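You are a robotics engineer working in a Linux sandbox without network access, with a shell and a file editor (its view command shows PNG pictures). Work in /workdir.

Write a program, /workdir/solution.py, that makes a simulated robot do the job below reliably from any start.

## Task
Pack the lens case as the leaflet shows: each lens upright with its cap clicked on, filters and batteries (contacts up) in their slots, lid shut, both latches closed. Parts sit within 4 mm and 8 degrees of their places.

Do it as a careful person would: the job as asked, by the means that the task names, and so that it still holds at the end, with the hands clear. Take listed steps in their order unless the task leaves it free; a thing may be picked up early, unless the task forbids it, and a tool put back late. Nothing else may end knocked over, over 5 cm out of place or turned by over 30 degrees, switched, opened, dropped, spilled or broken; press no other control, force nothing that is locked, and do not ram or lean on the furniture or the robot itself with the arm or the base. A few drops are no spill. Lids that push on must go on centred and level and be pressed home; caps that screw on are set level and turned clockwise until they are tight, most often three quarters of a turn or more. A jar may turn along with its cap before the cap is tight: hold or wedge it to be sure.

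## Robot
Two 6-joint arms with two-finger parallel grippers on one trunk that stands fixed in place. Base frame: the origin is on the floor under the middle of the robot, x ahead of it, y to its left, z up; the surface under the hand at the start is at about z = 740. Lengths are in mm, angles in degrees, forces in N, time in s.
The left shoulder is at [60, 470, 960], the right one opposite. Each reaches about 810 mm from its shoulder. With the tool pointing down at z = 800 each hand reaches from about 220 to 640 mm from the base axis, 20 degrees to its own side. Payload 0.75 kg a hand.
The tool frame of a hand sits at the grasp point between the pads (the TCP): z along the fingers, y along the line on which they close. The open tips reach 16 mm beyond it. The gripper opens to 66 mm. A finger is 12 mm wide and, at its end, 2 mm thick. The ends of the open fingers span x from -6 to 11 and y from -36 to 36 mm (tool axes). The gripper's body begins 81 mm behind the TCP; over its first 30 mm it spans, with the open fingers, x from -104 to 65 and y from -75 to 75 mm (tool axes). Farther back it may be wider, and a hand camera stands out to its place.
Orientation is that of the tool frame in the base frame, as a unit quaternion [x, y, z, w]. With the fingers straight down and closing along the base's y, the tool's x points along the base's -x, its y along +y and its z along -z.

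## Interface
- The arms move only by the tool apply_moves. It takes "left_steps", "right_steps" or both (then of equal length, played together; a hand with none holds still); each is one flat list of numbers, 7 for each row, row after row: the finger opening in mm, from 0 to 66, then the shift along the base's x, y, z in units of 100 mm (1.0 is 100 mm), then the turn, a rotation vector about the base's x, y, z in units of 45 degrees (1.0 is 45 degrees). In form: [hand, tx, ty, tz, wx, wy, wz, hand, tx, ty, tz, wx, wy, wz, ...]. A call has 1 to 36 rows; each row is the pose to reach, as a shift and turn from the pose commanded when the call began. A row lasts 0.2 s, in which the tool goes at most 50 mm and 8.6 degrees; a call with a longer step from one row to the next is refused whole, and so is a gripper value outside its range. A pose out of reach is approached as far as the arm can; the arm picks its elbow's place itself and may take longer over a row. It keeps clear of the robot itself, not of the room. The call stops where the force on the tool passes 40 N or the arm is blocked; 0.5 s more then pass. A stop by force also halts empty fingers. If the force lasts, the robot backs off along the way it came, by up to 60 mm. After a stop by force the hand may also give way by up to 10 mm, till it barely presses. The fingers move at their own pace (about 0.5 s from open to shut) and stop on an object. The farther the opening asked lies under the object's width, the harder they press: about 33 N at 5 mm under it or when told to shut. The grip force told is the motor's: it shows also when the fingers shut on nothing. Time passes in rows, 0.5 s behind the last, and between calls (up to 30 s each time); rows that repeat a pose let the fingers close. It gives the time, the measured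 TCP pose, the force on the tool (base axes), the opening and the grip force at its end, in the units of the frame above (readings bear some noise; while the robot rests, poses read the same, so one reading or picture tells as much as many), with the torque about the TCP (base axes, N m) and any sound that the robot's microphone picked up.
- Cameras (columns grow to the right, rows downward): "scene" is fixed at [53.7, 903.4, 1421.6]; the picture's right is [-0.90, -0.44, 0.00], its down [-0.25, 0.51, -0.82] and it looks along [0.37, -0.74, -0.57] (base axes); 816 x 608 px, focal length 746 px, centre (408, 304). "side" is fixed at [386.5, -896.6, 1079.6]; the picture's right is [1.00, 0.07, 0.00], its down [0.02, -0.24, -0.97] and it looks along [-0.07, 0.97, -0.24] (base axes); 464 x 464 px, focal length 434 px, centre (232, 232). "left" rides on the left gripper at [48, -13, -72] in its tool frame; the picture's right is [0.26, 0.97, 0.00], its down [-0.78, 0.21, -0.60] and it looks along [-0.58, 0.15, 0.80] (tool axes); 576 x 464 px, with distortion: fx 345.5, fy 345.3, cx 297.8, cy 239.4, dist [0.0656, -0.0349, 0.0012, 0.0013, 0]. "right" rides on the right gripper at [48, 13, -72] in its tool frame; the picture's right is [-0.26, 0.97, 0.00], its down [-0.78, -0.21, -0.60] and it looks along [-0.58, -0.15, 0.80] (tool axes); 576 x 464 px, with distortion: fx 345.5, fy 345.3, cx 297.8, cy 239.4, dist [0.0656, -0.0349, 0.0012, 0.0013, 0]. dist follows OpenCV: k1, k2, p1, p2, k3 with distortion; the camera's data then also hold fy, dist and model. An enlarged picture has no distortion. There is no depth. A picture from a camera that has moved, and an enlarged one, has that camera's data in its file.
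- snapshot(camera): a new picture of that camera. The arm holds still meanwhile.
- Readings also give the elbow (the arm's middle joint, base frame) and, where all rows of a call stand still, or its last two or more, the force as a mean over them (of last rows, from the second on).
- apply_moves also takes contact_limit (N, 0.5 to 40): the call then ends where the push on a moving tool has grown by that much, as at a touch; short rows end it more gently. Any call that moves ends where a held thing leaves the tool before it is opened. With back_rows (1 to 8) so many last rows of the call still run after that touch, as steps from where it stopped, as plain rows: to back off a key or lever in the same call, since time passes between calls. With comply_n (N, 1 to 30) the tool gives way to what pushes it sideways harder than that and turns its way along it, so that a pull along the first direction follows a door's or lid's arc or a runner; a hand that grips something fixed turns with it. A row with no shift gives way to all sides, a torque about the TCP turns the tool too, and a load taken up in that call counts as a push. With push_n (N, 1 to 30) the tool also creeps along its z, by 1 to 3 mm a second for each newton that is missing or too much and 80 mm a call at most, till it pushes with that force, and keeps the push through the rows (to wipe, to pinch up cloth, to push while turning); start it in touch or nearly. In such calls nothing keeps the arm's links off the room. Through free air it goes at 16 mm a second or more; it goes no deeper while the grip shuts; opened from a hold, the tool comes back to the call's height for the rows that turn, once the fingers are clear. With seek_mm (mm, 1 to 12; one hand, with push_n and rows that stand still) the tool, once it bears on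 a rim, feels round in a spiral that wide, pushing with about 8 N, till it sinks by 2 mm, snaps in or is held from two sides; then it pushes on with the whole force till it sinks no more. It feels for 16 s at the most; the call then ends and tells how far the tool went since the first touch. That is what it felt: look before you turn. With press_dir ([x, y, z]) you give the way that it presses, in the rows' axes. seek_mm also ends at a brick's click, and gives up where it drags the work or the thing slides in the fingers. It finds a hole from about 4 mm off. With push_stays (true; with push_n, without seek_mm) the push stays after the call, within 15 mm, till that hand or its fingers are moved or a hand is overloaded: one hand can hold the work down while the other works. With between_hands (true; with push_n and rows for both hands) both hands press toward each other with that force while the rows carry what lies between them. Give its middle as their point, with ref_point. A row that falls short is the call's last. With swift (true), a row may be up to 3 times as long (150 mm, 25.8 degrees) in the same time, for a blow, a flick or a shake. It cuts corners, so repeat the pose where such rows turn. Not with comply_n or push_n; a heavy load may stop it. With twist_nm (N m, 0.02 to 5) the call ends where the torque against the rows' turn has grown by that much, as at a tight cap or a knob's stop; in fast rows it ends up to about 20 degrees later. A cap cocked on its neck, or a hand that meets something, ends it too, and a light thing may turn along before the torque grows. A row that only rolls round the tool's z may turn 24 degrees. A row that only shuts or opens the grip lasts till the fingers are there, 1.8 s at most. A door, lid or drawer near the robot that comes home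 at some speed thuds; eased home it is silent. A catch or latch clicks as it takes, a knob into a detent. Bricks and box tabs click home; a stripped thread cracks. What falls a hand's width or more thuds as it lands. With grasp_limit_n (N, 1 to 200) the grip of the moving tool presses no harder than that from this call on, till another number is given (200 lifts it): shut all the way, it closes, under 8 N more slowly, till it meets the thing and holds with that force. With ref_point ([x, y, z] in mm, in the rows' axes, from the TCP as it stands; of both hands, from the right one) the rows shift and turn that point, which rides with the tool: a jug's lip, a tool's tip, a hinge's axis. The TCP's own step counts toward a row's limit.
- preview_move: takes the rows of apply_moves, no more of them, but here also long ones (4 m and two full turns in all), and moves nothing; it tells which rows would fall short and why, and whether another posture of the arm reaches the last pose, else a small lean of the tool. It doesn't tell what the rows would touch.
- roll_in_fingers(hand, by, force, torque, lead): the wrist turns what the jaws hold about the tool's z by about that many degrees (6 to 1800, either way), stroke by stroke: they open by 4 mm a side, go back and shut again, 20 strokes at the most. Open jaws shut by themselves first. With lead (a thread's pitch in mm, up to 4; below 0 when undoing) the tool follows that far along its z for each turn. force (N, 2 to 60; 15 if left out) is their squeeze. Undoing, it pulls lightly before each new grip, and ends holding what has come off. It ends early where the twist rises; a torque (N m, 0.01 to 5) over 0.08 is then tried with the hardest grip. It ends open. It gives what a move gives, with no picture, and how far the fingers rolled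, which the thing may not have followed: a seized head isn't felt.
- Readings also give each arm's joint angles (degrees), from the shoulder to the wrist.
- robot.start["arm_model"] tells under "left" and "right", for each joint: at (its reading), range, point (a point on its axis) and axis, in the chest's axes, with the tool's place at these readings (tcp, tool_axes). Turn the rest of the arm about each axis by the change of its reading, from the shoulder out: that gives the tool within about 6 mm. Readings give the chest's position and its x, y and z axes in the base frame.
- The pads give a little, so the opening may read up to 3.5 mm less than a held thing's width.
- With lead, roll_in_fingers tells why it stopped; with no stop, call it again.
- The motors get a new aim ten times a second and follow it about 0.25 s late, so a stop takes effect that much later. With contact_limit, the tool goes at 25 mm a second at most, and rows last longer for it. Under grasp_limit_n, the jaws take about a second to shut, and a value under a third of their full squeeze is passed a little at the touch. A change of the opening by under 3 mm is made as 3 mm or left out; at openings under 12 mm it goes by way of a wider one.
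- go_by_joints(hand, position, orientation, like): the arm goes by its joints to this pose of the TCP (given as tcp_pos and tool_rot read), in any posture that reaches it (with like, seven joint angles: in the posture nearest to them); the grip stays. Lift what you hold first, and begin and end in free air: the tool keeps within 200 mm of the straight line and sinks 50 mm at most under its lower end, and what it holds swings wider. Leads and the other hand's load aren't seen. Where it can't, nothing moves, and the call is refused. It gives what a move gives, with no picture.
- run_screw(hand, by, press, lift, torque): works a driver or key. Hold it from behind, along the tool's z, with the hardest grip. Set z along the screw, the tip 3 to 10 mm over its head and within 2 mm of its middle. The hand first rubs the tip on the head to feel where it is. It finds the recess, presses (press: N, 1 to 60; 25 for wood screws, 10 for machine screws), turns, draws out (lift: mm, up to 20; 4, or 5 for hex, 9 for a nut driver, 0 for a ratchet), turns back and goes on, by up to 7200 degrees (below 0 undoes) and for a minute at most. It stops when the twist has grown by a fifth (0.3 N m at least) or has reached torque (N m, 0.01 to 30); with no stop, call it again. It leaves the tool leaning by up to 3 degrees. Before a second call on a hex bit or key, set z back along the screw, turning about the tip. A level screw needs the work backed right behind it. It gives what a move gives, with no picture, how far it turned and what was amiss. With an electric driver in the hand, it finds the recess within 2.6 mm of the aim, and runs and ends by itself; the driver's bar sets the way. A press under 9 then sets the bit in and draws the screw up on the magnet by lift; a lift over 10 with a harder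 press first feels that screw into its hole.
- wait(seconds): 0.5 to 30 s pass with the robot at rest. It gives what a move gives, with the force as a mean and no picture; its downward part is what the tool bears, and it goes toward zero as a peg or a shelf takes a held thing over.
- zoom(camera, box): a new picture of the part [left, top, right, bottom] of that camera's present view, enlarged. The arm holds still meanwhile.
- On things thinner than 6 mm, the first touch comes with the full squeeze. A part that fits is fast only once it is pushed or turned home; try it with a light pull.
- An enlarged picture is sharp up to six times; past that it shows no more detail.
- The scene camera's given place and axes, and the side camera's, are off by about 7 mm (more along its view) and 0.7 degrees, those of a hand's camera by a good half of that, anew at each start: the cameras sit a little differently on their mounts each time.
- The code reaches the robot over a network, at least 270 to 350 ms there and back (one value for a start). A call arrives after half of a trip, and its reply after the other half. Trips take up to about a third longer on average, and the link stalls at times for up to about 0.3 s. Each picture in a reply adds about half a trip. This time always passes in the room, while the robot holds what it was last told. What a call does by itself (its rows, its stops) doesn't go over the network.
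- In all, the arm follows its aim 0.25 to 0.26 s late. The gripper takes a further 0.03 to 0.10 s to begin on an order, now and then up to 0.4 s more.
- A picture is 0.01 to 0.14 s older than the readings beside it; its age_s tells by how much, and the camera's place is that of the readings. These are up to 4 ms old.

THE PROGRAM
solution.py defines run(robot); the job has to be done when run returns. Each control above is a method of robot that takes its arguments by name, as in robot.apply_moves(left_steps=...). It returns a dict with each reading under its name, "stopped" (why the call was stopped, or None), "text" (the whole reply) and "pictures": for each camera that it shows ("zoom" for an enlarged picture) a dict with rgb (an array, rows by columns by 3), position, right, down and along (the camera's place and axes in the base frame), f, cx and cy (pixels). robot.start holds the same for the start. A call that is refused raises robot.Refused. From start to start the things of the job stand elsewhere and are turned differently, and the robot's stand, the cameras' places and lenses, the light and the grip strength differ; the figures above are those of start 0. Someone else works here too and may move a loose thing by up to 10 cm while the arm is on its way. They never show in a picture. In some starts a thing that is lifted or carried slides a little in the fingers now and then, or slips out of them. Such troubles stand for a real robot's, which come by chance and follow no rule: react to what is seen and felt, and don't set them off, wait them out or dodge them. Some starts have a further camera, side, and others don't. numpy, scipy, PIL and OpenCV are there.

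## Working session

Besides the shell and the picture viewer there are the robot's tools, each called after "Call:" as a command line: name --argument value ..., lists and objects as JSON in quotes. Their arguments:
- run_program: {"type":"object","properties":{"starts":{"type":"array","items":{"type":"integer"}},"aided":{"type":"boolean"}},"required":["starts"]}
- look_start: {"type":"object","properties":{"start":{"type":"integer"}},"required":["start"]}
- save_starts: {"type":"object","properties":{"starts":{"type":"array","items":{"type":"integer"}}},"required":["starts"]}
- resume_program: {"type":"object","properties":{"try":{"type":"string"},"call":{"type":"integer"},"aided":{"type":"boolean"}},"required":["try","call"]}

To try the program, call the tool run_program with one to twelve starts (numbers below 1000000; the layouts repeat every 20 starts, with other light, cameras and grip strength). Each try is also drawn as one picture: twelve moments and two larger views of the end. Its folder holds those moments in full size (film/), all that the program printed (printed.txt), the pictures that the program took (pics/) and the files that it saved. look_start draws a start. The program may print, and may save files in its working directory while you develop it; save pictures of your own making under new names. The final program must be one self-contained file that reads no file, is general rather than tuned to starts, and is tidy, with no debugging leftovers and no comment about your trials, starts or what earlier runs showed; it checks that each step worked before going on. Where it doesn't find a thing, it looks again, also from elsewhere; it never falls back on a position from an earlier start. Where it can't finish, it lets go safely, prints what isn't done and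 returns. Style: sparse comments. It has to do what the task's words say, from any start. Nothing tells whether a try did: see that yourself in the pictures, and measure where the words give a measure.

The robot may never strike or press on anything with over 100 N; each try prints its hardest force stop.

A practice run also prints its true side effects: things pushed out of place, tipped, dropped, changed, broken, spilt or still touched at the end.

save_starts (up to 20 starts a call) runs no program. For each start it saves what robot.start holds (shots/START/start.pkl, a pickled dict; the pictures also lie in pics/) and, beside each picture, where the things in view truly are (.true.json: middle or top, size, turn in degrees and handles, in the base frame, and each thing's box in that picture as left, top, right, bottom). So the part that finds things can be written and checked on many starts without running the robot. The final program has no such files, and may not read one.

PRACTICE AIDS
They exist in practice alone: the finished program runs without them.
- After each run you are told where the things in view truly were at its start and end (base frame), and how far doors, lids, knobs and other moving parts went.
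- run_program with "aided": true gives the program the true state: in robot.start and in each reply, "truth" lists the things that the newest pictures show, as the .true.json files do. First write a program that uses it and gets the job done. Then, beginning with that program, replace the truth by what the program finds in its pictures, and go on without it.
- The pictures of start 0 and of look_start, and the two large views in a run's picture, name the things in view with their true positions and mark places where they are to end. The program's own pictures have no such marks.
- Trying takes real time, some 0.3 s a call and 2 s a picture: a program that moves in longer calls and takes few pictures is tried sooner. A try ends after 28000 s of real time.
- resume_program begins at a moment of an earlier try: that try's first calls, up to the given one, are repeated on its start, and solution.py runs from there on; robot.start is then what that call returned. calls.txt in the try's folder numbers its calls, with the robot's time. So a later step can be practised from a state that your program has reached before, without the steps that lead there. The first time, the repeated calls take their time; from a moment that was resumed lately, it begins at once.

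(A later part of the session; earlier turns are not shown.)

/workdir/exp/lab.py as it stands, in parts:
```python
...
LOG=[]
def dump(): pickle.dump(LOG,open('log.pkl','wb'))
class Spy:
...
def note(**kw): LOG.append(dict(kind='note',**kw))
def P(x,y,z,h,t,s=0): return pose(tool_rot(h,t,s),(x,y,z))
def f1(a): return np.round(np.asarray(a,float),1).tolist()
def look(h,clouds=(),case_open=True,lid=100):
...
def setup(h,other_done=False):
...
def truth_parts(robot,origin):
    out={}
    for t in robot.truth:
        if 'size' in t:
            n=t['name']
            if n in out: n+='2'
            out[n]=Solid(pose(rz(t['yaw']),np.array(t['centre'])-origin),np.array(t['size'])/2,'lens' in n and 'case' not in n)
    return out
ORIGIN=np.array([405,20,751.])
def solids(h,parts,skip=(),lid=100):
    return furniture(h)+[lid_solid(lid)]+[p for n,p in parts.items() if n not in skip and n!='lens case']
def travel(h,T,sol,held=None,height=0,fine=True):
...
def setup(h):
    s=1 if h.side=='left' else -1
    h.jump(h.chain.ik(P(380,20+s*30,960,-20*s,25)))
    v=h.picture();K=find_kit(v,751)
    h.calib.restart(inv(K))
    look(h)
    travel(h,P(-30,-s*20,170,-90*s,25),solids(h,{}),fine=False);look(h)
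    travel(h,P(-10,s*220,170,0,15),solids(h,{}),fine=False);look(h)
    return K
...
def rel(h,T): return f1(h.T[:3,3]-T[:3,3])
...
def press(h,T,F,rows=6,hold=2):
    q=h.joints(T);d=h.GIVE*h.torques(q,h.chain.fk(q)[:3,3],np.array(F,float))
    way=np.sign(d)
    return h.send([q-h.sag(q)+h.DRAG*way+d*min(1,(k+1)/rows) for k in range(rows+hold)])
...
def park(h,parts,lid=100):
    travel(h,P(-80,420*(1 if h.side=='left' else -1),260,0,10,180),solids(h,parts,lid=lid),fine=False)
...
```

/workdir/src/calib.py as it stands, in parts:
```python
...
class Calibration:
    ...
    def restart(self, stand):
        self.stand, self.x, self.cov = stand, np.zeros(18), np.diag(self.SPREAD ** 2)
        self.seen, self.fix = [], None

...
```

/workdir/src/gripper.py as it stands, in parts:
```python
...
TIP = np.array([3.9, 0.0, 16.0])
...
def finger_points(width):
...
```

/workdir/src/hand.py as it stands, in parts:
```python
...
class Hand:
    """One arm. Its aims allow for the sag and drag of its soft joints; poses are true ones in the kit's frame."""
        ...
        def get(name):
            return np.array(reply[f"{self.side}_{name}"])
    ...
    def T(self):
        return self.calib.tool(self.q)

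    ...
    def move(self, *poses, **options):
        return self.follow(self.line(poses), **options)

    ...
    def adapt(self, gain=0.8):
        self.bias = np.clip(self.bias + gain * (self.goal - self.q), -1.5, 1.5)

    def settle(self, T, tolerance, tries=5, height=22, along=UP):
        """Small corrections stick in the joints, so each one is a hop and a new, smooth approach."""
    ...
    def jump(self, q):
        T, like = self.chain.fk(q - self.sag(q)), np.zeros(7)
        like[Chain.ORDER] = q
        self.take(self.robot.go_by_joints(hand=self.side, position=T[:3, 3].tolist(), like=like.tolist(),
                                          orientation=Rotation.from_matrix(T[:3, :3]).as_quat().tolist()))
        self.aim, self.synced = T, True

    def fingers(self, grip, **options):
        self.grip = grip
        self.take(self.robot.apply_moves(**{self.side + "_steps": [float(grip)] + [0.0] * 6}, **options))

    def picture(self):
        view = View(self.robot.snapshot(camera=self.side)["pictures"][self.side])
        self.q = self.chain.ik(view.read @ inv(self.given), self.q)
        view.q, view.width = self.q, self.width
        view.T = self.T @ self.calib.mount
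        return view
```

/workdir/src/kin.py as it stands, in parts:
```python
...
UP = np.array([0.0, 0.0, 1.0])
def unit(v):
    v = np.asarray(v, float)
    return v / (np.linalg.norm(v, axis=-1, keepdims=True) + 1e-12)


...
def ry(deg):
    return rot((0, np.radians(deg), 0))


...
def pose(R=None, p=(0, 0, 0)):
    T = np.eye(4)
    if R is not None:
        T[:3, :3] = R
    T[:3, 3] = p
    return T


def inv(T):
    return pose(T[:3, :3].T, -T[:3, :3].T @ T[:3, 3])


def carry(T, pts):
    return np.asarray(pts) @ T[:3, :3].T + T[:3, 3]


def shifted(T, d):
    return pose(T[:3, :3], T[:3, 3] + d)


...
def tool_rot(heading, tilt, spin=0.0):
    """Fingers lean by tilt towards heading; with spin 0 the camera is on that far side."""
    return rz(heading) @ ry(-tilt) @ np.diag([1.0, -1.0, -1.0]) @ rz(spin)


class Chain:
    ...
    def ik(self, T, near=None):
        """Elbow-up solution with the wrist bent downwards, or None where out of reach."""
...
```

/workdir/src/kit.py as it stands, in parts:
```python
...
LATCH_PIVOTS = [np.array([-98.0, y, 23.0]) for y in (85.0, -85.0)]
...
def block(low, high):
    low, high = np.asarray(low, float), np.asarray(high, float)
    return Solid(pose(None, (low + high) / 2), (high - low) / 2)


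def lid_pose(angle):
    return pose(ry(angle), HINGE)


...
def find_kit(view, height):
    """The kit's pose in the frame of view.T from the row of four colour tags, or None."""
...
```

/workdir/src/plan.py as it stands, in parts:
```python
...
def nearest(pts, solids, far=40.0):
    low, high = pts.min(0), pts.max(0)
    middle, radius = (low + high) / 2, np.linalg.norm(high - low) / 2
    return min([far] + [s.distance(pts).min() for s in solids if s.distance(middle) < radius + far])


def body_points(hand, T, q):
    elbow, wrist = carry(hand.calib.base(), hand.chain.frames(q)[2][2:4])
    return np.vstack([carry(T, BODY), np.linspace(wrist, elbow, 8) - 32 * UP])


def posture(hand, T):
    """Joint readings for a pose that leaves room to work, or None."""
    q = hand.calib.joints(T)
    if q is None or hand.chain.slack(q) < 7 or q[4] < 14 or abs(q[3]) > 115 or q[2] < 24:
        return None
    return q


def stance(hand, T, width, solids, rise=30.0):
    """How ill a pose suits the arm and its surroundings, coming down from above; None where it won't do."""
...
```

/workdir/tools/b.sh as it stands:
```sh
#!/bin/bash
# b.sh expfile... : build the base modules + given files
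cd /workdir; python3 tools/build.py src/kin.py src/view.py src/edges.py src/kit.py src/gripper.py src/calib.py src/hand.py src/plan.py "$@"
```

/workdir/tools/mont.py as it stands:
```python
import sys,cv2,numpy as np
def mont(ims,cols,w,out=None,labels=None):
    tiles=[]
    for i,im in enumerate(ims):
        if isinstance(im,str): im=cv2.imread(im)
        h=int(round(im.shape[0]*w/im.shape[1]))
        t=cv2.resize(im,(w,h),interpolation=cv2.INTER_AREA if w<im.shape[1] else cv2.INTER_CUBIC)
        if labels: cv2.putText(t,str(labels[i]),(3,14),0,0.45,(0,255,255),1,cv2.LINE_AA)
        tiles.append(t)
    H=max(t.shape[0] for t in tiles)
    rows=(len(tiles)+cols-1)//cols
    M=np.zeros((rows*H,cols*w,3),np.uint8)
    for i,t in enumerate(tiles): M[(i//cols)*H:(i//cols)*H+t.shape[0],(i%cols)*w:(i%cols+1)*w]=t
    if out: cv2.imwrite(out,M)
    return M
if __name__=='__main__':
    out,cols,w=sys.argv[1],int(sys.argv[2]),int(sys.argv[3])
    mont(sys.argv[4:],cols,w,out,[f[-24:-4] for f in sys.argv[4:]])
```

View /workdir/tmp/m.png

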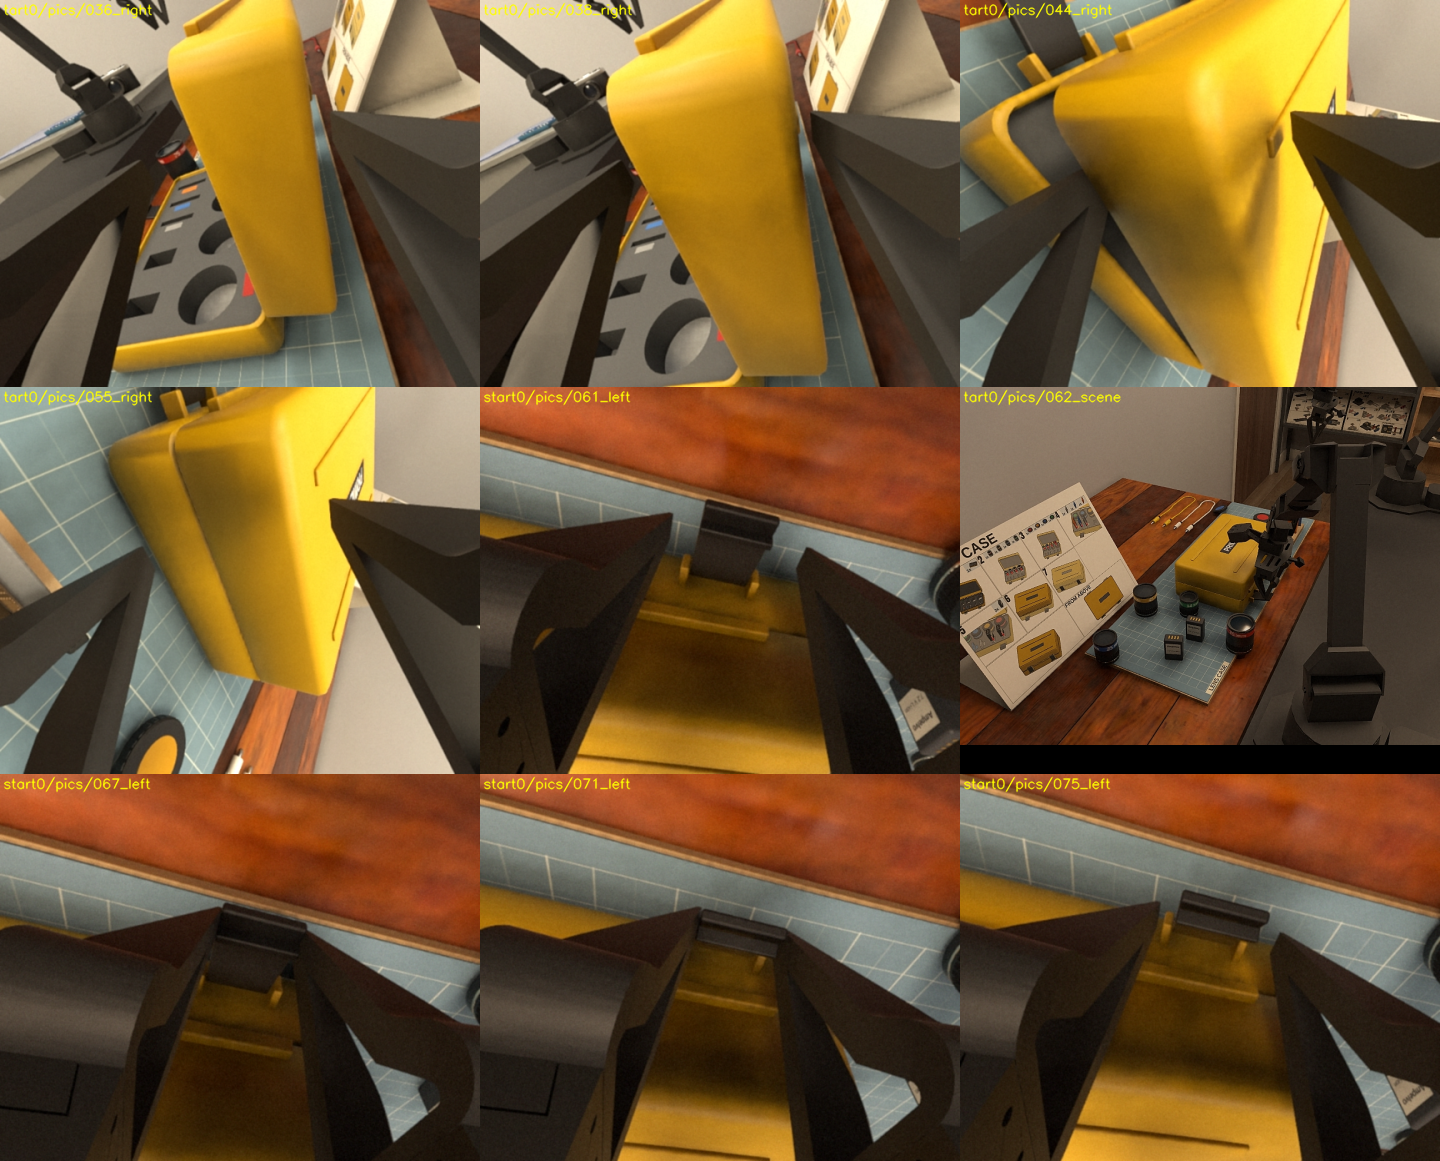

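```bash
cd /workdir
cat > exp/e14.py <<'EOF'
from lab import *
def lidnow(robot): return [(t['name'][:5],t.get('now',(t['centre'],t.get('yaw')))) for t in robot.truth if 'case' in t['name'] and 'lid' not in t['name']]
def TIPAT(p,phi,t,s=0):
    R=tool_rot(phi,t,s);return pose(R,np.array(p,float)-R@TIP)
def fork(a,inset=13,r0=150,side=1,lift=0):
    lean=np.interp(a,[40,100],[25,5]);drop=np.interp(a,[0,30,100],[-2.5,3,10])-lift;r=np.interp(a,[70,100],[150,r0])
    z=np.array([0,np.cos(np.radians(lean)),-np.sin(np.radians(lean))])
    y=side*unit(UP-z*z[2]);R=np.column_stack([np.cross(y,z),y,z])
    return lid_pose(a)@pose(R,np.array([-r,-145+inset,-drop])-R@np.array([3.9,-side*33,16]))
def latch_at(k,a,r,out=0): return LATCH_PIVOTS[k]+ry(-a)@np.array([-out,0,r])
def latch(robot,L,R,k,parts):
    s_=1 if k==0 else -1
    sol=solids(R,parts,lid=0);R.fingers(0)
    o=[(stance(R,TIPAT((x,y*s_,93),phi*s_,t,s),0,sol),-y,x,phi,t,s) for x in (20,50) for y in (40,10,-20,-50) for phi in (45,70) for t in (25,35) for s in (0,180)]
    o=sorted((x for x in o if x[0]),key=lambda x:x[0]+x[1]/20);print(o[0]);_,y,x,phi,t,s=o[0]
    H=TIPAT((x,-y*s_,90),phi*s_,t,s)
    travel(R,shifted(H,(0,0,6)),sol,height=25);R.move(H,speed=5);press(R,H,(0,0,-25));print('hold',rel(R,H),f1(R.force))
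    sol=[s for s in solids(L,parts,lid=0) if np.abs(s.T[:3,3]-(-115,85*s_,26.5)).max()>1]
    def GP(a,t,r=35): 
        Rm=tool_rot(0,t,180);return pose(Rm,latch_at(k,a,r)-Rm@np.array([3.9,0,11]))
    L.fingers(50)
    travel(L,shifted(GP(75,20),(0,0,18)),sol,height=25);L.adapt(1);look(L,case_open=False,lid=0);robot.snapshot(camera='scene')
    L.settle(shifted(GP(75,20),(0,0,12)),1.5,2)
    L.move(GP(75,20),speed=8,fine=True);L.fingers(0,grasp_limit_n=20);print('pinch',L.width,rel(L,GP(75,20)),lidnow(robot))
    for a,t in ((60,10),(45,0),(30,0)):
        L.move(GP(a,t),speed=6);print(a,rel(L,GP(a,t)),f1(L.force),L.width,lidnow(robot))
    L.fingers(45);L.move(shifted(GP(45,10),(-10,0,28)),shifted(GP(45,20),(-35,0,20)));L.fingers(0);print(lidnow(robot))
    def PP(a,out): 
        Rm=tool_rot(0,20,180);return pose(Rm,latch_at(k,a,44,2)-(out,0,14)-Rm@np.array([-1,0,16]))
    L.move(PP(50,14),speed=10,fine=True);look(L,case_open=False,lid=0)
    for a in (40,25,10,0):
        L.move(PP(a,0),speed=6);print(a,rel(L,PP(a,0)),f1(L.force),lidnow(robot))
    for F in (4,8,12,16,20,25,30):
        press(L,PP(0,0),(F,0,0),rows=1,hold=3);print('F',F,rel(L,PP(0,0)),f1(L.force),lidnow(robot))
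        if 'heard' in L.reply['text'] or L.reply['stopped']: break
    L.move(PP(0,0),PP(0,25),speed=8);print(lidnow(robot));L.picture()
    R.move(shifted(H,(0,0,30)))
def run(robot):
    robot=Spy(robot)
    try:
        c=[t for t in robot.truth if t['name']=='lens case'][0]['centre'];ORIGIN[:2]=c[0]+6,c[1]
        parts=truth_parts(robot,ORIGIN)
        L=Hand(robot,'left');R=Hand(robot,'right')
        setup(L);park(L,parts)
        setup(R)
        sol=solids(R,parts)
        r0=next(r for r in (150,130,110,90) if posture(R,fork(100,13,r)) is not None);print(r0)
        travel(R,fork(100,-25,r0),sol)
        R.move(fork(100,13,r0),speed=12)
        R.move(*[fork(a,13,r0) for a in np.linspace(100,8,20)[1:]],speed=14)
        R.move(fork(0),fork(0,-15),speed=3);R.move(fork(0,-50),shifted(fork(0,-50),(0,0,50)))
        latch(robot,L,R,0,parts)
        park(R,parts,0);park(L,parts,0)
        latch(robot,R,L,1,parts)
    finally: dump()
EOF
tools/b.sh exp/lab.py exp/e14.py
```

```text
(no output)
```

Call:
run_program --starts '[0,7]' --aided true

```text
start 0: the program crashed; ended at 101 s after 30 calls; force stops 0; side effects: none; picture: runs/020_start0/film.png
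truly, at the start (base frame, mm): wide lens middle [431.0, 207.0, 776.0], turned 0.0 degrees; normal lens middle [518.0, 407.0, 779.0], turned 146.0 degrees; portrait lens middle [525.0, 245.0, 782.0], turned -90.0 degrees; long lens middle [284.0, 255.0, 785.0], turned -52.0 degrees; amber filter middle [330.0, -245.0, 778.0], turned -90.0 degrees; daylight filter middle [330.0, -295.0, 778.0], turned -90.0 degrees; dense filter middle [330.0, -195.0, 778.0], turned -90.0 degrees; camera battery middle [379.0, 277.0, 779.0], turned 100.0 degrees; camera battery middle [393.0, 346.0, 779.0], turned 111.0 degrees; wide lens cap middle [341.0, -344.0, 756.0], turned 3.0 degrees; normal lens cap middle [580.0, -304.0, 753.0], turned -13.0 degrees; portrait lens cap middle [477.0, -200.0, 756.0], turned -156.0 degrees; long lens cap middle [430.0, -300.0, 756.0], turned -90.0 degrees; left case latch middle [287.0, 105.0, 780.0], turned to 75.0 degrees (shut 0.0, open 75.0); lens case lid middle [552.0, 20.0, 882.0], turned to 100.0 degrees (shut 0.0, open 100.0); lens case middle [399.0, 20.0, 773.0], turned -90.0 degrees
truly, at the end (base frame, mm): wide lens middle [431.0, 207.0, 776.0], turned 0.0 degrees; normal lens middle [518.0, 407.0, 779.0], turned 146.0 degrees; portrait lens middle [525.0, 245.0, 782.0], turned -90.0 degrees; long lens middle [284.0, 255.0, 785.0], turned -52.0 degrees; amber filter middle [330.0, -247.0, 778.0], turned -90.0 degrees; daylight filter middle [330.0, -295.0, 778.0], turned -90.0 degrees; dense filter middle [330.0, -197.0, 778.0], turned -90.0 degrees; camera battery middle [379.0, 277.0, 779.0], turned 100.0 degrees; camera battery middle [393.0, 346.0, 779.0], turned 111.0 degrees; wide lens cap middle [341.0, -344.0,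 756.0], turned 3.0 degrees; normal lens cap middle [580.0, -304.0, 753.0], turned -13.0 degrees; portrait lens cap middle [477.0, -200.0, 756.0], turned -156.0 degrees; long lens cap middle [430.0, -300.0, 756.0], turned -90.0 degrees; right case latch middle [287.0, -65.0, 780.0], turned to 75.0 degrees (shut 0.0, open 75.0); lens case lid middle [404.0, 20.0, 836.0], turned to -0.0 degrees (shut 0.0, open 100.0); lens case middle [399.0, 20.0, 773.0], turned -90.0 degrees
truly, parts that move: left case latch turns from 0 (shut) to 75 (open) degrees: 75 at the start, 75 to 75 on the way, 75 at the end; lens case lid turns from 0 (shut) to 100 (open) degrees: 100 at the start, -0 to 100 on the way, -0 at the end; right case latch turns from 0 (shut) to 75 (open) degrees: 75 at the start, 75 to 75 on the way, 75 at the end
150
Traceback (most recent call last):
  File "solution.py", line 1064, in run
    latch(robot,L,R,0,parts)
    ~~~~~^^^^^^^^^^^^^^^^^^^
  File "solution.py", line 1027, in latch
    o=sorted((x for x in o if x[0]),key=lambda x:x[0]+x[1]/20);print(o[0]);_,y,x,phi,t,s=o[0]
                                                                     ~^^^
IndexError: list index out of range

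start 7: the program crashed; ended at 9 s after 6 calls; force stops 0; side effects: none; picture: runs/020_start7/film.png
truly, at the start (base frame, mm): wide lens middle [357.0, 518.0, 762.0], turned 3.0 degrees; normal lens middle [431.0, 527.0, 764.0], turned 2.0 degrees; portrait lens middle [600.0, 328.0, 782.0], turned -76.0 degrees; long lens middle [516.0, 384.0, 785.0], turned 12.0 degrees; amber filter middle [380.0, -195.0, 778.0], turned -90.0 degrees; daylight filter middle [380.0, -245.0, 778.0], turned -90.0 degrees; dense filter middle [380.0, -145.0, 778.0], turned -90.0 degrees; camera battery middle [349.0, 361.0, 779.0], turned 159.0 degrees; camera battery middle [411.0, 390.0, 779.0], turned -18.0 degrees; wide lens cap middle [624.0, -228.0, 755.0], turned 136.0 degrees; normal lens cap middle [469.0, -128.0, 756.0], turned -147.0 degrees; portrait lens cap middle [562.0, -131.0, 756.0], turned -166.0 degrees; long lens cap middle [491.0, -271.0, 756.0], turned 144.0 degrees; left case latch middle [337.0, 155.0, 780.0], turned to 75.0 degrees (shut 0.0, open 75.0); right case latch middle [337.0, -15.0, 780.0], turned to 75.0 degrees (shut 0.0, open 75.0); lens case middle [449.0, 70.0, 773.0], turned -90.0 degrees
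truly, at the end (base frame, mm): wide lens middle [357.0, 518.0, 762.0], turned 3.0 degrees; normal lens middle [431.0, 527.0, 764.0], turned 2.0 degrees; portrait lens middle [600.0, 328.0, 782.0], turned -76.0 degrees; long lens middle [516.0, 384.0, 785.0], turned 12.0 degrees; amber filter middle [380.0, -195.0, 778.0], turned -90.0 degrees; daylight filter middle [380.0, -245.0, 778.0], turned -90.0 degrees; dense filter middle [380.0, -145.0, 778.0], turned -90.0 degrees; camera battery middle [349.0, 361.0, 779.0], turned 159.0 degrees; camera battery middle [411.0, 390.0, 779.0], turned -18.0 degrees; wide lens cap middle [624.0, -228.0, 755.0], turned 136.0 degrees; normal lens cap middle [469.0, -128.0, 756.0], turned -147.0 degrees; portrait lens cap middle [562.0, -131.0, 756.0], turned -166.0 degrees; long lens cap middle [491.0, -271.0, 756.0], turned 144.0 degrees; right case latch middle [337.0, -15.0, 780.0], turned to 75.0 degrees (shut 0.0, open 75.0); lens case middle [449.0, 70.0, 773.0], turned -90.0 degrees; left case latch middle [337.0, 155.0, 780.0], turned to 75.0 degrees (shut 0.0, open 75.0)
truly, parts that move: left case latch turns from 0 (shut) to 75 (open) degrees: 75 at the start, 75 to 75 on the way, 75 at the end; right case latch turns from 0 (shut) to 75 (open) degrees: 75 at the start, 75 to 75 on the way, 75 at the end
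Traceback (most recent call last):
  File "solution.py", line 1056, in run
    setup(L);park(L,parts)
    ~~~~~^^^
  File "solution.py", line 944, in setup
    h.calib.restart(inv(K))
                    ~~~^^^
  File "solution.py", line 49, in inv
    return pose(T[:3, :3].T, -T[:3, :3].T @ T[:3, 3])
                ~^^^^^^^^
TypeError: 'NoneType' object is not subscriptable
```

```bash
cd /workdir; ls runs/020_start7/pics; python3 tools/mont.py tmp/m.png 2 576 $(ls runs/020_start7/pics/*left.png | tail -1) shots/7/pics/000_scene.png
```

```text
000_left.json
000_left.png
000_right.json
000_right.png
000_scene.json
000_scene.png
000_side.json
000_side.png
002_left.json
002_left.png
004_right.json
004_right.png
007_left.json
007_left.png
```

View /workdir/tmp/m.png

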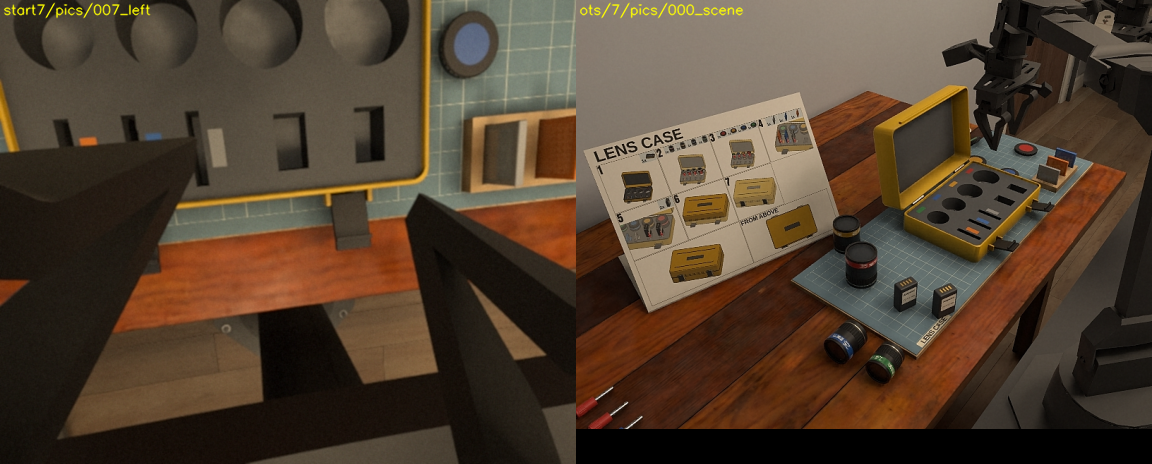

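```bash
cd /workdir; python3 - <<'EOF'
s=open('exp/lab.py').read()
s=s.replace("""    h.jump(h.chain.ik(P(380,20+s*30,960,-20*s,25)))
    v=h.picture();K=find_kit(v,751)
""","""    for x,t in ((390,36),(400,48),(330,30)):
        h.jump(h.chain.ik(P(x,40+s*30,970,-20*s,t)))
        v=h.picture();K=find_kit(v,751)
        if K is not None: break
""")
open('exp/lab.py','w').write(s)
s=open('exp/e14.py').read()
s=s.replace("(x,y*s_,93)","(x,y*s_,99)").replace("H=TIPAT((x,-y*s_,90),phi*s_,t,s)","H=TIPAT((x,-y*s_,92),phi*s_,t,s)")
open('exp/e14.py','w').write(s)
EOF
tools/b.sh exp/lab.py exp/e14.py
```

```text
(no output)
```

Call:
run_program --starts '[0,7]' --aided true

```text
start 0: the program ran to its end; ended at 225 s after 87 calls; force stops 0; side effects: none; picture: runs/021_start0/film.png
truly, at the start (base frame, mm): wide lens middle [431.0, 207.0, 776.0], turned 0.0 degrees; normal lens middle [518.0, 407.0, 779.0], turned 146.0 degrees; portrait lens middle [525.0, 245.0, 782.0], turned -90.0 degrees; long lens middle [284.0, 255.0, 785.0], turned -52.0 degrees; amber filter middle [330.0, -245.0, 778.0], turned -90.0 degrees; daylight filter middle [330.0, -295.0, 778.0], turned -90.0 degrees; dense filter middle [330.0, -195.0, 778.0], turned -90.0 degrees; camera battery middle [379.0, 277.0, 779.0], turned 100.0 degrees; camera battery middle [393.0, 346.0, 779.0], turned 111.0 degrees; wide lens cap middle [341.0, -344.0, 756.0], turned 3.0 degrees; normal lens cap middle [580.0, -304.0, 753.0], turned -13.0 degrees; portrait lens cap middle [477.0, -200.0, 756.0], turned -156.0 degrees; long lens cap middle [430.0, -300.0, 756.0], turned -90.0 degrees; left case latch middle [287.0, 105.0, 780.0], turned to 75.0 degrees (shut 0.0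, open 75.0); lens case lid middle [552.0, 20.0, 882.0], turned to 100.0 degrees (shut 0.0, open 100.0); lens case middle [399.0, 20.0, 773.0], turned -90.0 degrees
truly, at the end (base frame, mm): wide lens middle [430.0, 207.0, 776.0], turned 0.0 degrees; normal lens middle [517.0, 407.0, 779.0], turned 146.0 degrees; portrait lens middle [524.0, 245.0, 782.0], turned -90.0 degrees; long lens middle [283.0, 255.0, 785.0], turned -52.0 degrees; amber filter middle [329.0, -248.0, 778.0], turned -90.0 degrees; daylight filter middle [329.0, -295.0, 778.0], turned -90.0 degrees; dense filter middle [330.0, -195.0, 778.0], turned -90.0 degrees; camera battery middle [378.0, 277.0, 779.0], turned 100.0 degrees; camera battery middle [392.0, 346.0, 779.0], turned 111.0 degrees; wide lens cap middle [340.0, -344.0, 756.0], turned 3.0 degrees; normal lens cap middle [580.0, -304.0, 752.0], turned -13.0 degrees; portrait lens cap middle [476.0, -200.0, 756.0], turned -156.0 degrees; long lens cap middle [429.0, -300.0, 756.0], turned -90.0 degrees; right case latch middle [306.0, -65.0, 795.0], turned to -0.0 degrees (shut 0.0, open 75.0); lens case lid middle [402.0, 20.0, 836.0], turned to -0.0 degrees (shut 0.0, open 100.0); lens case middle [398.0, 20.0, 773.0], turned -90.0 degrees
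truly, parts that move: left case latch turns from 0 (shut) to 75 (open) degrees: 75 at the start, -0 to 75 on the way, -0 at the end; lens case lid turns from 0 (shut) to 100 (open) degrees: 100 at the start, -0 to 100 on the way, -0 at the end; right case latch turns from 0 (shut) to 75 (open) degrees: 75 at the start, -0 to 75 on the way, -0 at the end
150
   !! 29 apply_moves None heard: thud
(np.float64(4.695207108970988), -40, 20, 70, 25, 180)
hold [-1.7, 2.4, 6.9] [13.6, 22.0, 26.8]
pinch 30.0 [0.1, -0.5, -0.6] [('left ', 75.0), ('lens ', ([399.0, 19.0, 773.0], -90.0))]
60 [-0.9, -0.7, -1.9] [-2.8, 4.2, -3.5] 30.0 [('left ', 62.5), ('lens ', ([399.0, 19.0, 773.0], -90.0))]
45 [-2.6, -0.8, -3.2] [-5.4, 6.1, -1.6] 30.0 [('left ', 50.6), ('lens ', ([399.0, 19.0, 773.0], -90.0))]
30 [-5.7, -0.9, -5.1] [-3.5, 1.4, -7.3] 30.0 [('left ', 41.3), ('lens ', ([399.0, 19.0, 773.0], -90.0))]
[('left ', 41.0), ('lens ', ([399.0, 19.0, 773.0], -90.0))]
40 [-0.7, -1.2, -1.1] [-0.4, 1.6, -2.1] [('left ', 41.0), ('lens ', ([398.0, 19.0, 773.0], -90.0))]
25 [-1.3, -2.0, -0.6] [-1.5, 0.2, -4.3] [('left ', 26.3), ('lens ', ([398.0, 19.0, 773.0], -90.0))]
10 [0.4, -0.5, -0.7] [-1.9, 0.9, -4.0] [('left ', 5.9), ('lens ', ([398.0, 19.0, 773.0], -90.0))]
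0 [-5.0, -2.7, -1.5] [-6.2, 7.6, 3.3] [('left ', 5.0), ('lens ', ([398.0, 19.0, 773.0], -90.0))]
   !! 54 apply_moves None heard: click
F 4 [-1.9, -4.8, 0.1] [-9.0, -4.6, -2.9] [('left ', -0.0), ('lens ', ([398.0, 19.0, 773.0], -90.0))]
[('left ', 0.0), ('lens ', ([398.0, 19.0, 773.0], -90.0))]
(np.float64(4.63306438736545), -40, 50, 45, 25, 180)
hold [1.3, -1.6, 7.6] [5.1, -5.8, 26.2]
pinch 30.0 [0.6, -0.3, -1.3] [('right', 74.0), ('lens ', ([398.0, 19.0, 773.0], -90.0))]
60 [-0.5, -0.2, -2.7] [-2.1, -6.2, -3.5] 30.0 [('right', 61.6), ('lens ', ([398.0, 19.0, 773.0], -90.0))]
45 [-3.5, -0.5, -4.8] [-5.7, -7.8, -3.8] 30.0 [('right', 51.7), ('lens ', ([398.0, 19.0, 773.0], -90.0))]
30 [-10.1, -0.4, -8.3] [-7.6, -7.3, -19.9] 30.0 [('right', 50.6), ('lens ', ([398.0, 19.0, 774.0], -90.0))]
[('right', 50.7), ('lens ', ([398.0, 19.0, 773.0], -90.0))]
40 [-4.7, 1.1, 0.4] [-5.0, -8.0, 1.4] [('right', 48.8), ('lens ', ([398.0, 19.0, 773.0], -90.0))]
25 [-5.4, 3.1, -0.0] [-3.5, -1.8, -0.1] [('right', 32.2), ('lens ', ([398.0, 19.0, 773.0], -90.0))]
10 [-4.3, 3.6, 1.6] [-3.4, -2.6, 3.2] [('right', 14.5), ('lens ', ([398.0, 19.0, 773.0], -90.0))]
0 [-5.4, 5.0, 2.3] [-6.1, -6.6, 4.8] [('right', 5.5), ('lens ', ([398.0, 19.0, 773.0], -90.0))]
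F 4 [-4.9, 6.5, 3.1] [-13.1, -0.8, -0.5] [('right', 4.4), ('lens ', ([398.0, 19.0, 773.0], -90.0))]
   !! 84 apply_moves None heard: click
F 8 [-2.6, 6.8, 4.7] [-19.4, 3.1, -1.6] [('right', -0.0), ('lens ', ([398.0, 20.0, 773.0], -90.0))]
[('right', -0.0), ('lens ', ([398.0, 20.0, 773.0], -90.0))]

start 7: the program crashed; ended at 44 s after 17 calls; force stops 0; side effects: none; picture: runs/021_start7/film.png
truly, at the start (base frame, mm): wide lens middle [357.0, 518.0, 762.0], turned 3.0 degrees; normal lens middle [431.0, 527.0, 764.0], turned 2.0 degrees; portrait lens middle [600.0, 328.0, 782.0], turned -76.0 degrees; long lens middle [516.0, 384.0, 785.0], turned 12.0 degrees; amber filter middle [380.0, -195.0, 778.0], turned -90.0 degrees; daylight filter middle [380.0, -245.0, 778.0], turned -90.0 degrees; dense filter middle [380.0, -145.0, 778.0], turned -90.0 degrees; camera battery middle [349.0, 361.0, 779.0], turned 159.0 degrees; camera battery middle [411.0, 390.0, 779.0], turned -18.0 degrees; wide lens cap middle [624.0, -228.0, 755.0], turned 136.0 degrees; normal lens cap middle [469.0, -128.0, 756.0], turned -147.0 degrees; portrait lens cap middle [562.0, -131.0, 756.0], turned -166.0 degrees; long lens cap middle [491.0, -271.0, 756.0], turned 144.0 degrees; left case latch middle [337.0, 155.0, 780.0], turned to 75.0 degrees (shut 0.0, open 75.0); right case latch middle [337.0, -15.0, 780.0], turned to 75.0 degrees (shut 0.0, open 75.0); lens case middle [449.0, 70.0, 773.0], turned -90.0 degrees
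truly, at the end (base frame, mm): wide lens middle [357.0, 518.0, 762.0], turned 3.0 degrees; normal lens middle [431.0, 527.0, 764.0], turned 2.0 degrees; portrait lens middle [600.0, 328.0, 782.0], turned -76.0 degrees; long lens middle [516.0, 384.0, 785.0], turned 12.0 degrees; amber filter middle [380.0, -195.0, 778.0], turned -90.0 degrees; daylight filter middle [380.0, -245.0, 778.0], turned -90.0 degrees; dense filter middle [380.0, -145.0, 778.0], turned -90.0 degrees; camera battery middle [349.0, 361.0, 779.0], turned 159.0 degrees; camera battery middle [411.0, 390.0, 779.0], turned -18.0 degrees; wide lens cap middle [624.0, -228.0, 755.0], turned 136.0 degrees; normal lens cap middle [469.0, -128.0, 756.0], turned -147.0 degrees; portrait lens cap middle [562.0, -131.0, 756.0], turned -166.0 degrees; long lens cap middle [491.0, -271.0, 756.0], turned 144.0 degrees; right case latch middle [337.0, -15.0, 780.0], turned to 75.0 degrees (shut 0.0, open 75.0); lens case middle [449.0, 70.0, 773.0], turned -90.0 degrees; lens case lid middle [602.0, 70.0, 882.0], turned to 100.0 degrees (shut 0.0, open 100.0)
truly, parts that move: left case latch turns from 0 (shut) to 75 (open) degrees: 75 at the start, 75 to 75 on the way, 75 at the end; right case latch turns from 0 (shut) to 75 (open) degrees: 75 at the start, 75 to 75 on the way, 75 at the end; lens case lid turns from 0 (shut) to 100 (open) degrees: 100 at the start, 100 to 100 on the way, 100 at the end
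Traceback (most recent call last):
  File "solution.py", line 1059, in run
    setup(R)
    ~~~~~^^^
  File "solution.py", line 948, in setup
    travel(h,P(-30,-s*20,170,-90*s,25),solids(h,{}),fine=False);look(h)
    ~~~~~~^^^^^^^^^^^^^^^^^^^^^^^^^^^^^^^^^^^^^^^^^^^^^^^^^^^^^
  File "solution.py", line 930, in travel
    else: path=route(h,h.calib.joints(T),sol,held)
               ~~~~~^^^^^^^^^^^^^^^^^^^^^^^^^^^^^^
  File "solution.py", line 815, in route
    ends = [hand.T, hand.calib.tool(goal)]
                    ~~~~~~~~~~~~~~~^^^^^^
  File "solution.py", line 589, in tool
    T = self.base() @ self.chain.fk(q + self.x[6:12]) @ self.seat() @ inv(self.mount)
                                    ~~^~~~~~~~~~~~~~
TypeError: unsupported operand type(s) for +: 'NoneType' and 'float'
```

```bash
cd /workdir
cat > exp/e15.py <<'EOF'
from lab import *
def vantage(h,p,dist,sol,px=(298,150),tilts=(15,25,35,45),heads=None):
    ray=unit([(px[0]-298)/345,(px[1]-239)/345,1]);inT=carry(h.calib.mount,ray*dist)
    o=[]
    for a in heads or range(0,360,20):
        for t in tilts:
            R=tool_rot(a,t);T=pose(R,np.array(p,float)-R@inT);q=posture(h,T)
            if q is None: continue
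            c=stance(h,T,66,sol)
            if c is None or nearest(np.vstack([body_points(h,T,q),carry(T,finger_points(66))]),sol)<22: continue
            down=-(R@h.calib.mount[:3,:3]@ray)[2]
            o.append((c+6*(1-down)+np.abs(q-h.q).max()/120,len(o),T))
    return min(o)[2] if o else None
def run(robot):
    robot=Spy(robot)
    try:
        c=[t for t in robot.truth if t['name']=='lens case'];
        L=Hand(robot,'left');R=Hand(robot,'right')
        R.jump(R.chain.ik(P(330,-420,1050,0,10,180)))
        for h,s in ((L,1),(R,-1)):
            for x,t in ((390,36),(400,48),(330,30)):
                h.jump(h.chain.ik(P(x,40+s*30,990,-20*s,t)))
                v=h.picture();K=find_kit(v,751)
                if K is not None: break
            h.calib.restart(inv(K));look(h)
            sol=solids(h,{})+[block((-200,-600,0),(300,700,70))]
            for p,d,heads in [((-20,0,40),220,[-90*s,-70*s,-50*s])]+[((x,y*s,20),290,None) for x,y in (((-40,250),(120,330),(-20,480),(-130,330)) if s>0 else ((-40,250),(130,250),(40,370)))]:
                T=vantage(h,p,d,sol,heads=heads)
                if T is None: print('no vantage',p);continue
                travel(h,T,sol,fine=False);look(h);note(what='survey')
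            robot.snapshot(camera='scene')
            if s>0:
                c=[t for t in robot.truth if t['name']=='lens case'][0]['centre'];ORIGIN[:2]=c[0]+6,c[1]
            allp={}
            for e in LOG:
                for t in (e.get('r') or {}).get('truth',[]):
                    if 'size' in t and 'case' not in t['name']: allp[(t['name'],round(t['centre'][0]/25),round(t['centre'][1]/25))]=t
            for t in allp.values():
                p=np.array(t['centre'])-ORIGIN
                if p[1]*s<0 or ('filter' in t['name'] and 'amber' not in t['name']): continue
                T=vantage(h,p,170 if s>0 else 160,solids(h,{})+[block((-200,-600,0),(300,700,50 if s>0 else 32))],px=(298,130),tilts=(5,15,25))
                if T is None: print('no close',t['name']);continue
                try: travel(h,T,solids(h,{})+[block((-200,-600,0),(300,700,55 if s>0 else 40))],fine=False);look(h);note(what='close',name=t['name'])
                except OutOfReach: print('no route',t['name'])
            park(h,{})
        note(what='origin',origin=ORIGIN.copy())
        print([round(e['score']) for e in LOG if e.get('what')=='view'])
    finally: dump()
EOF
tools/b.sh exp/lab.py exp/e15.py
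```

```text
(no output)
```

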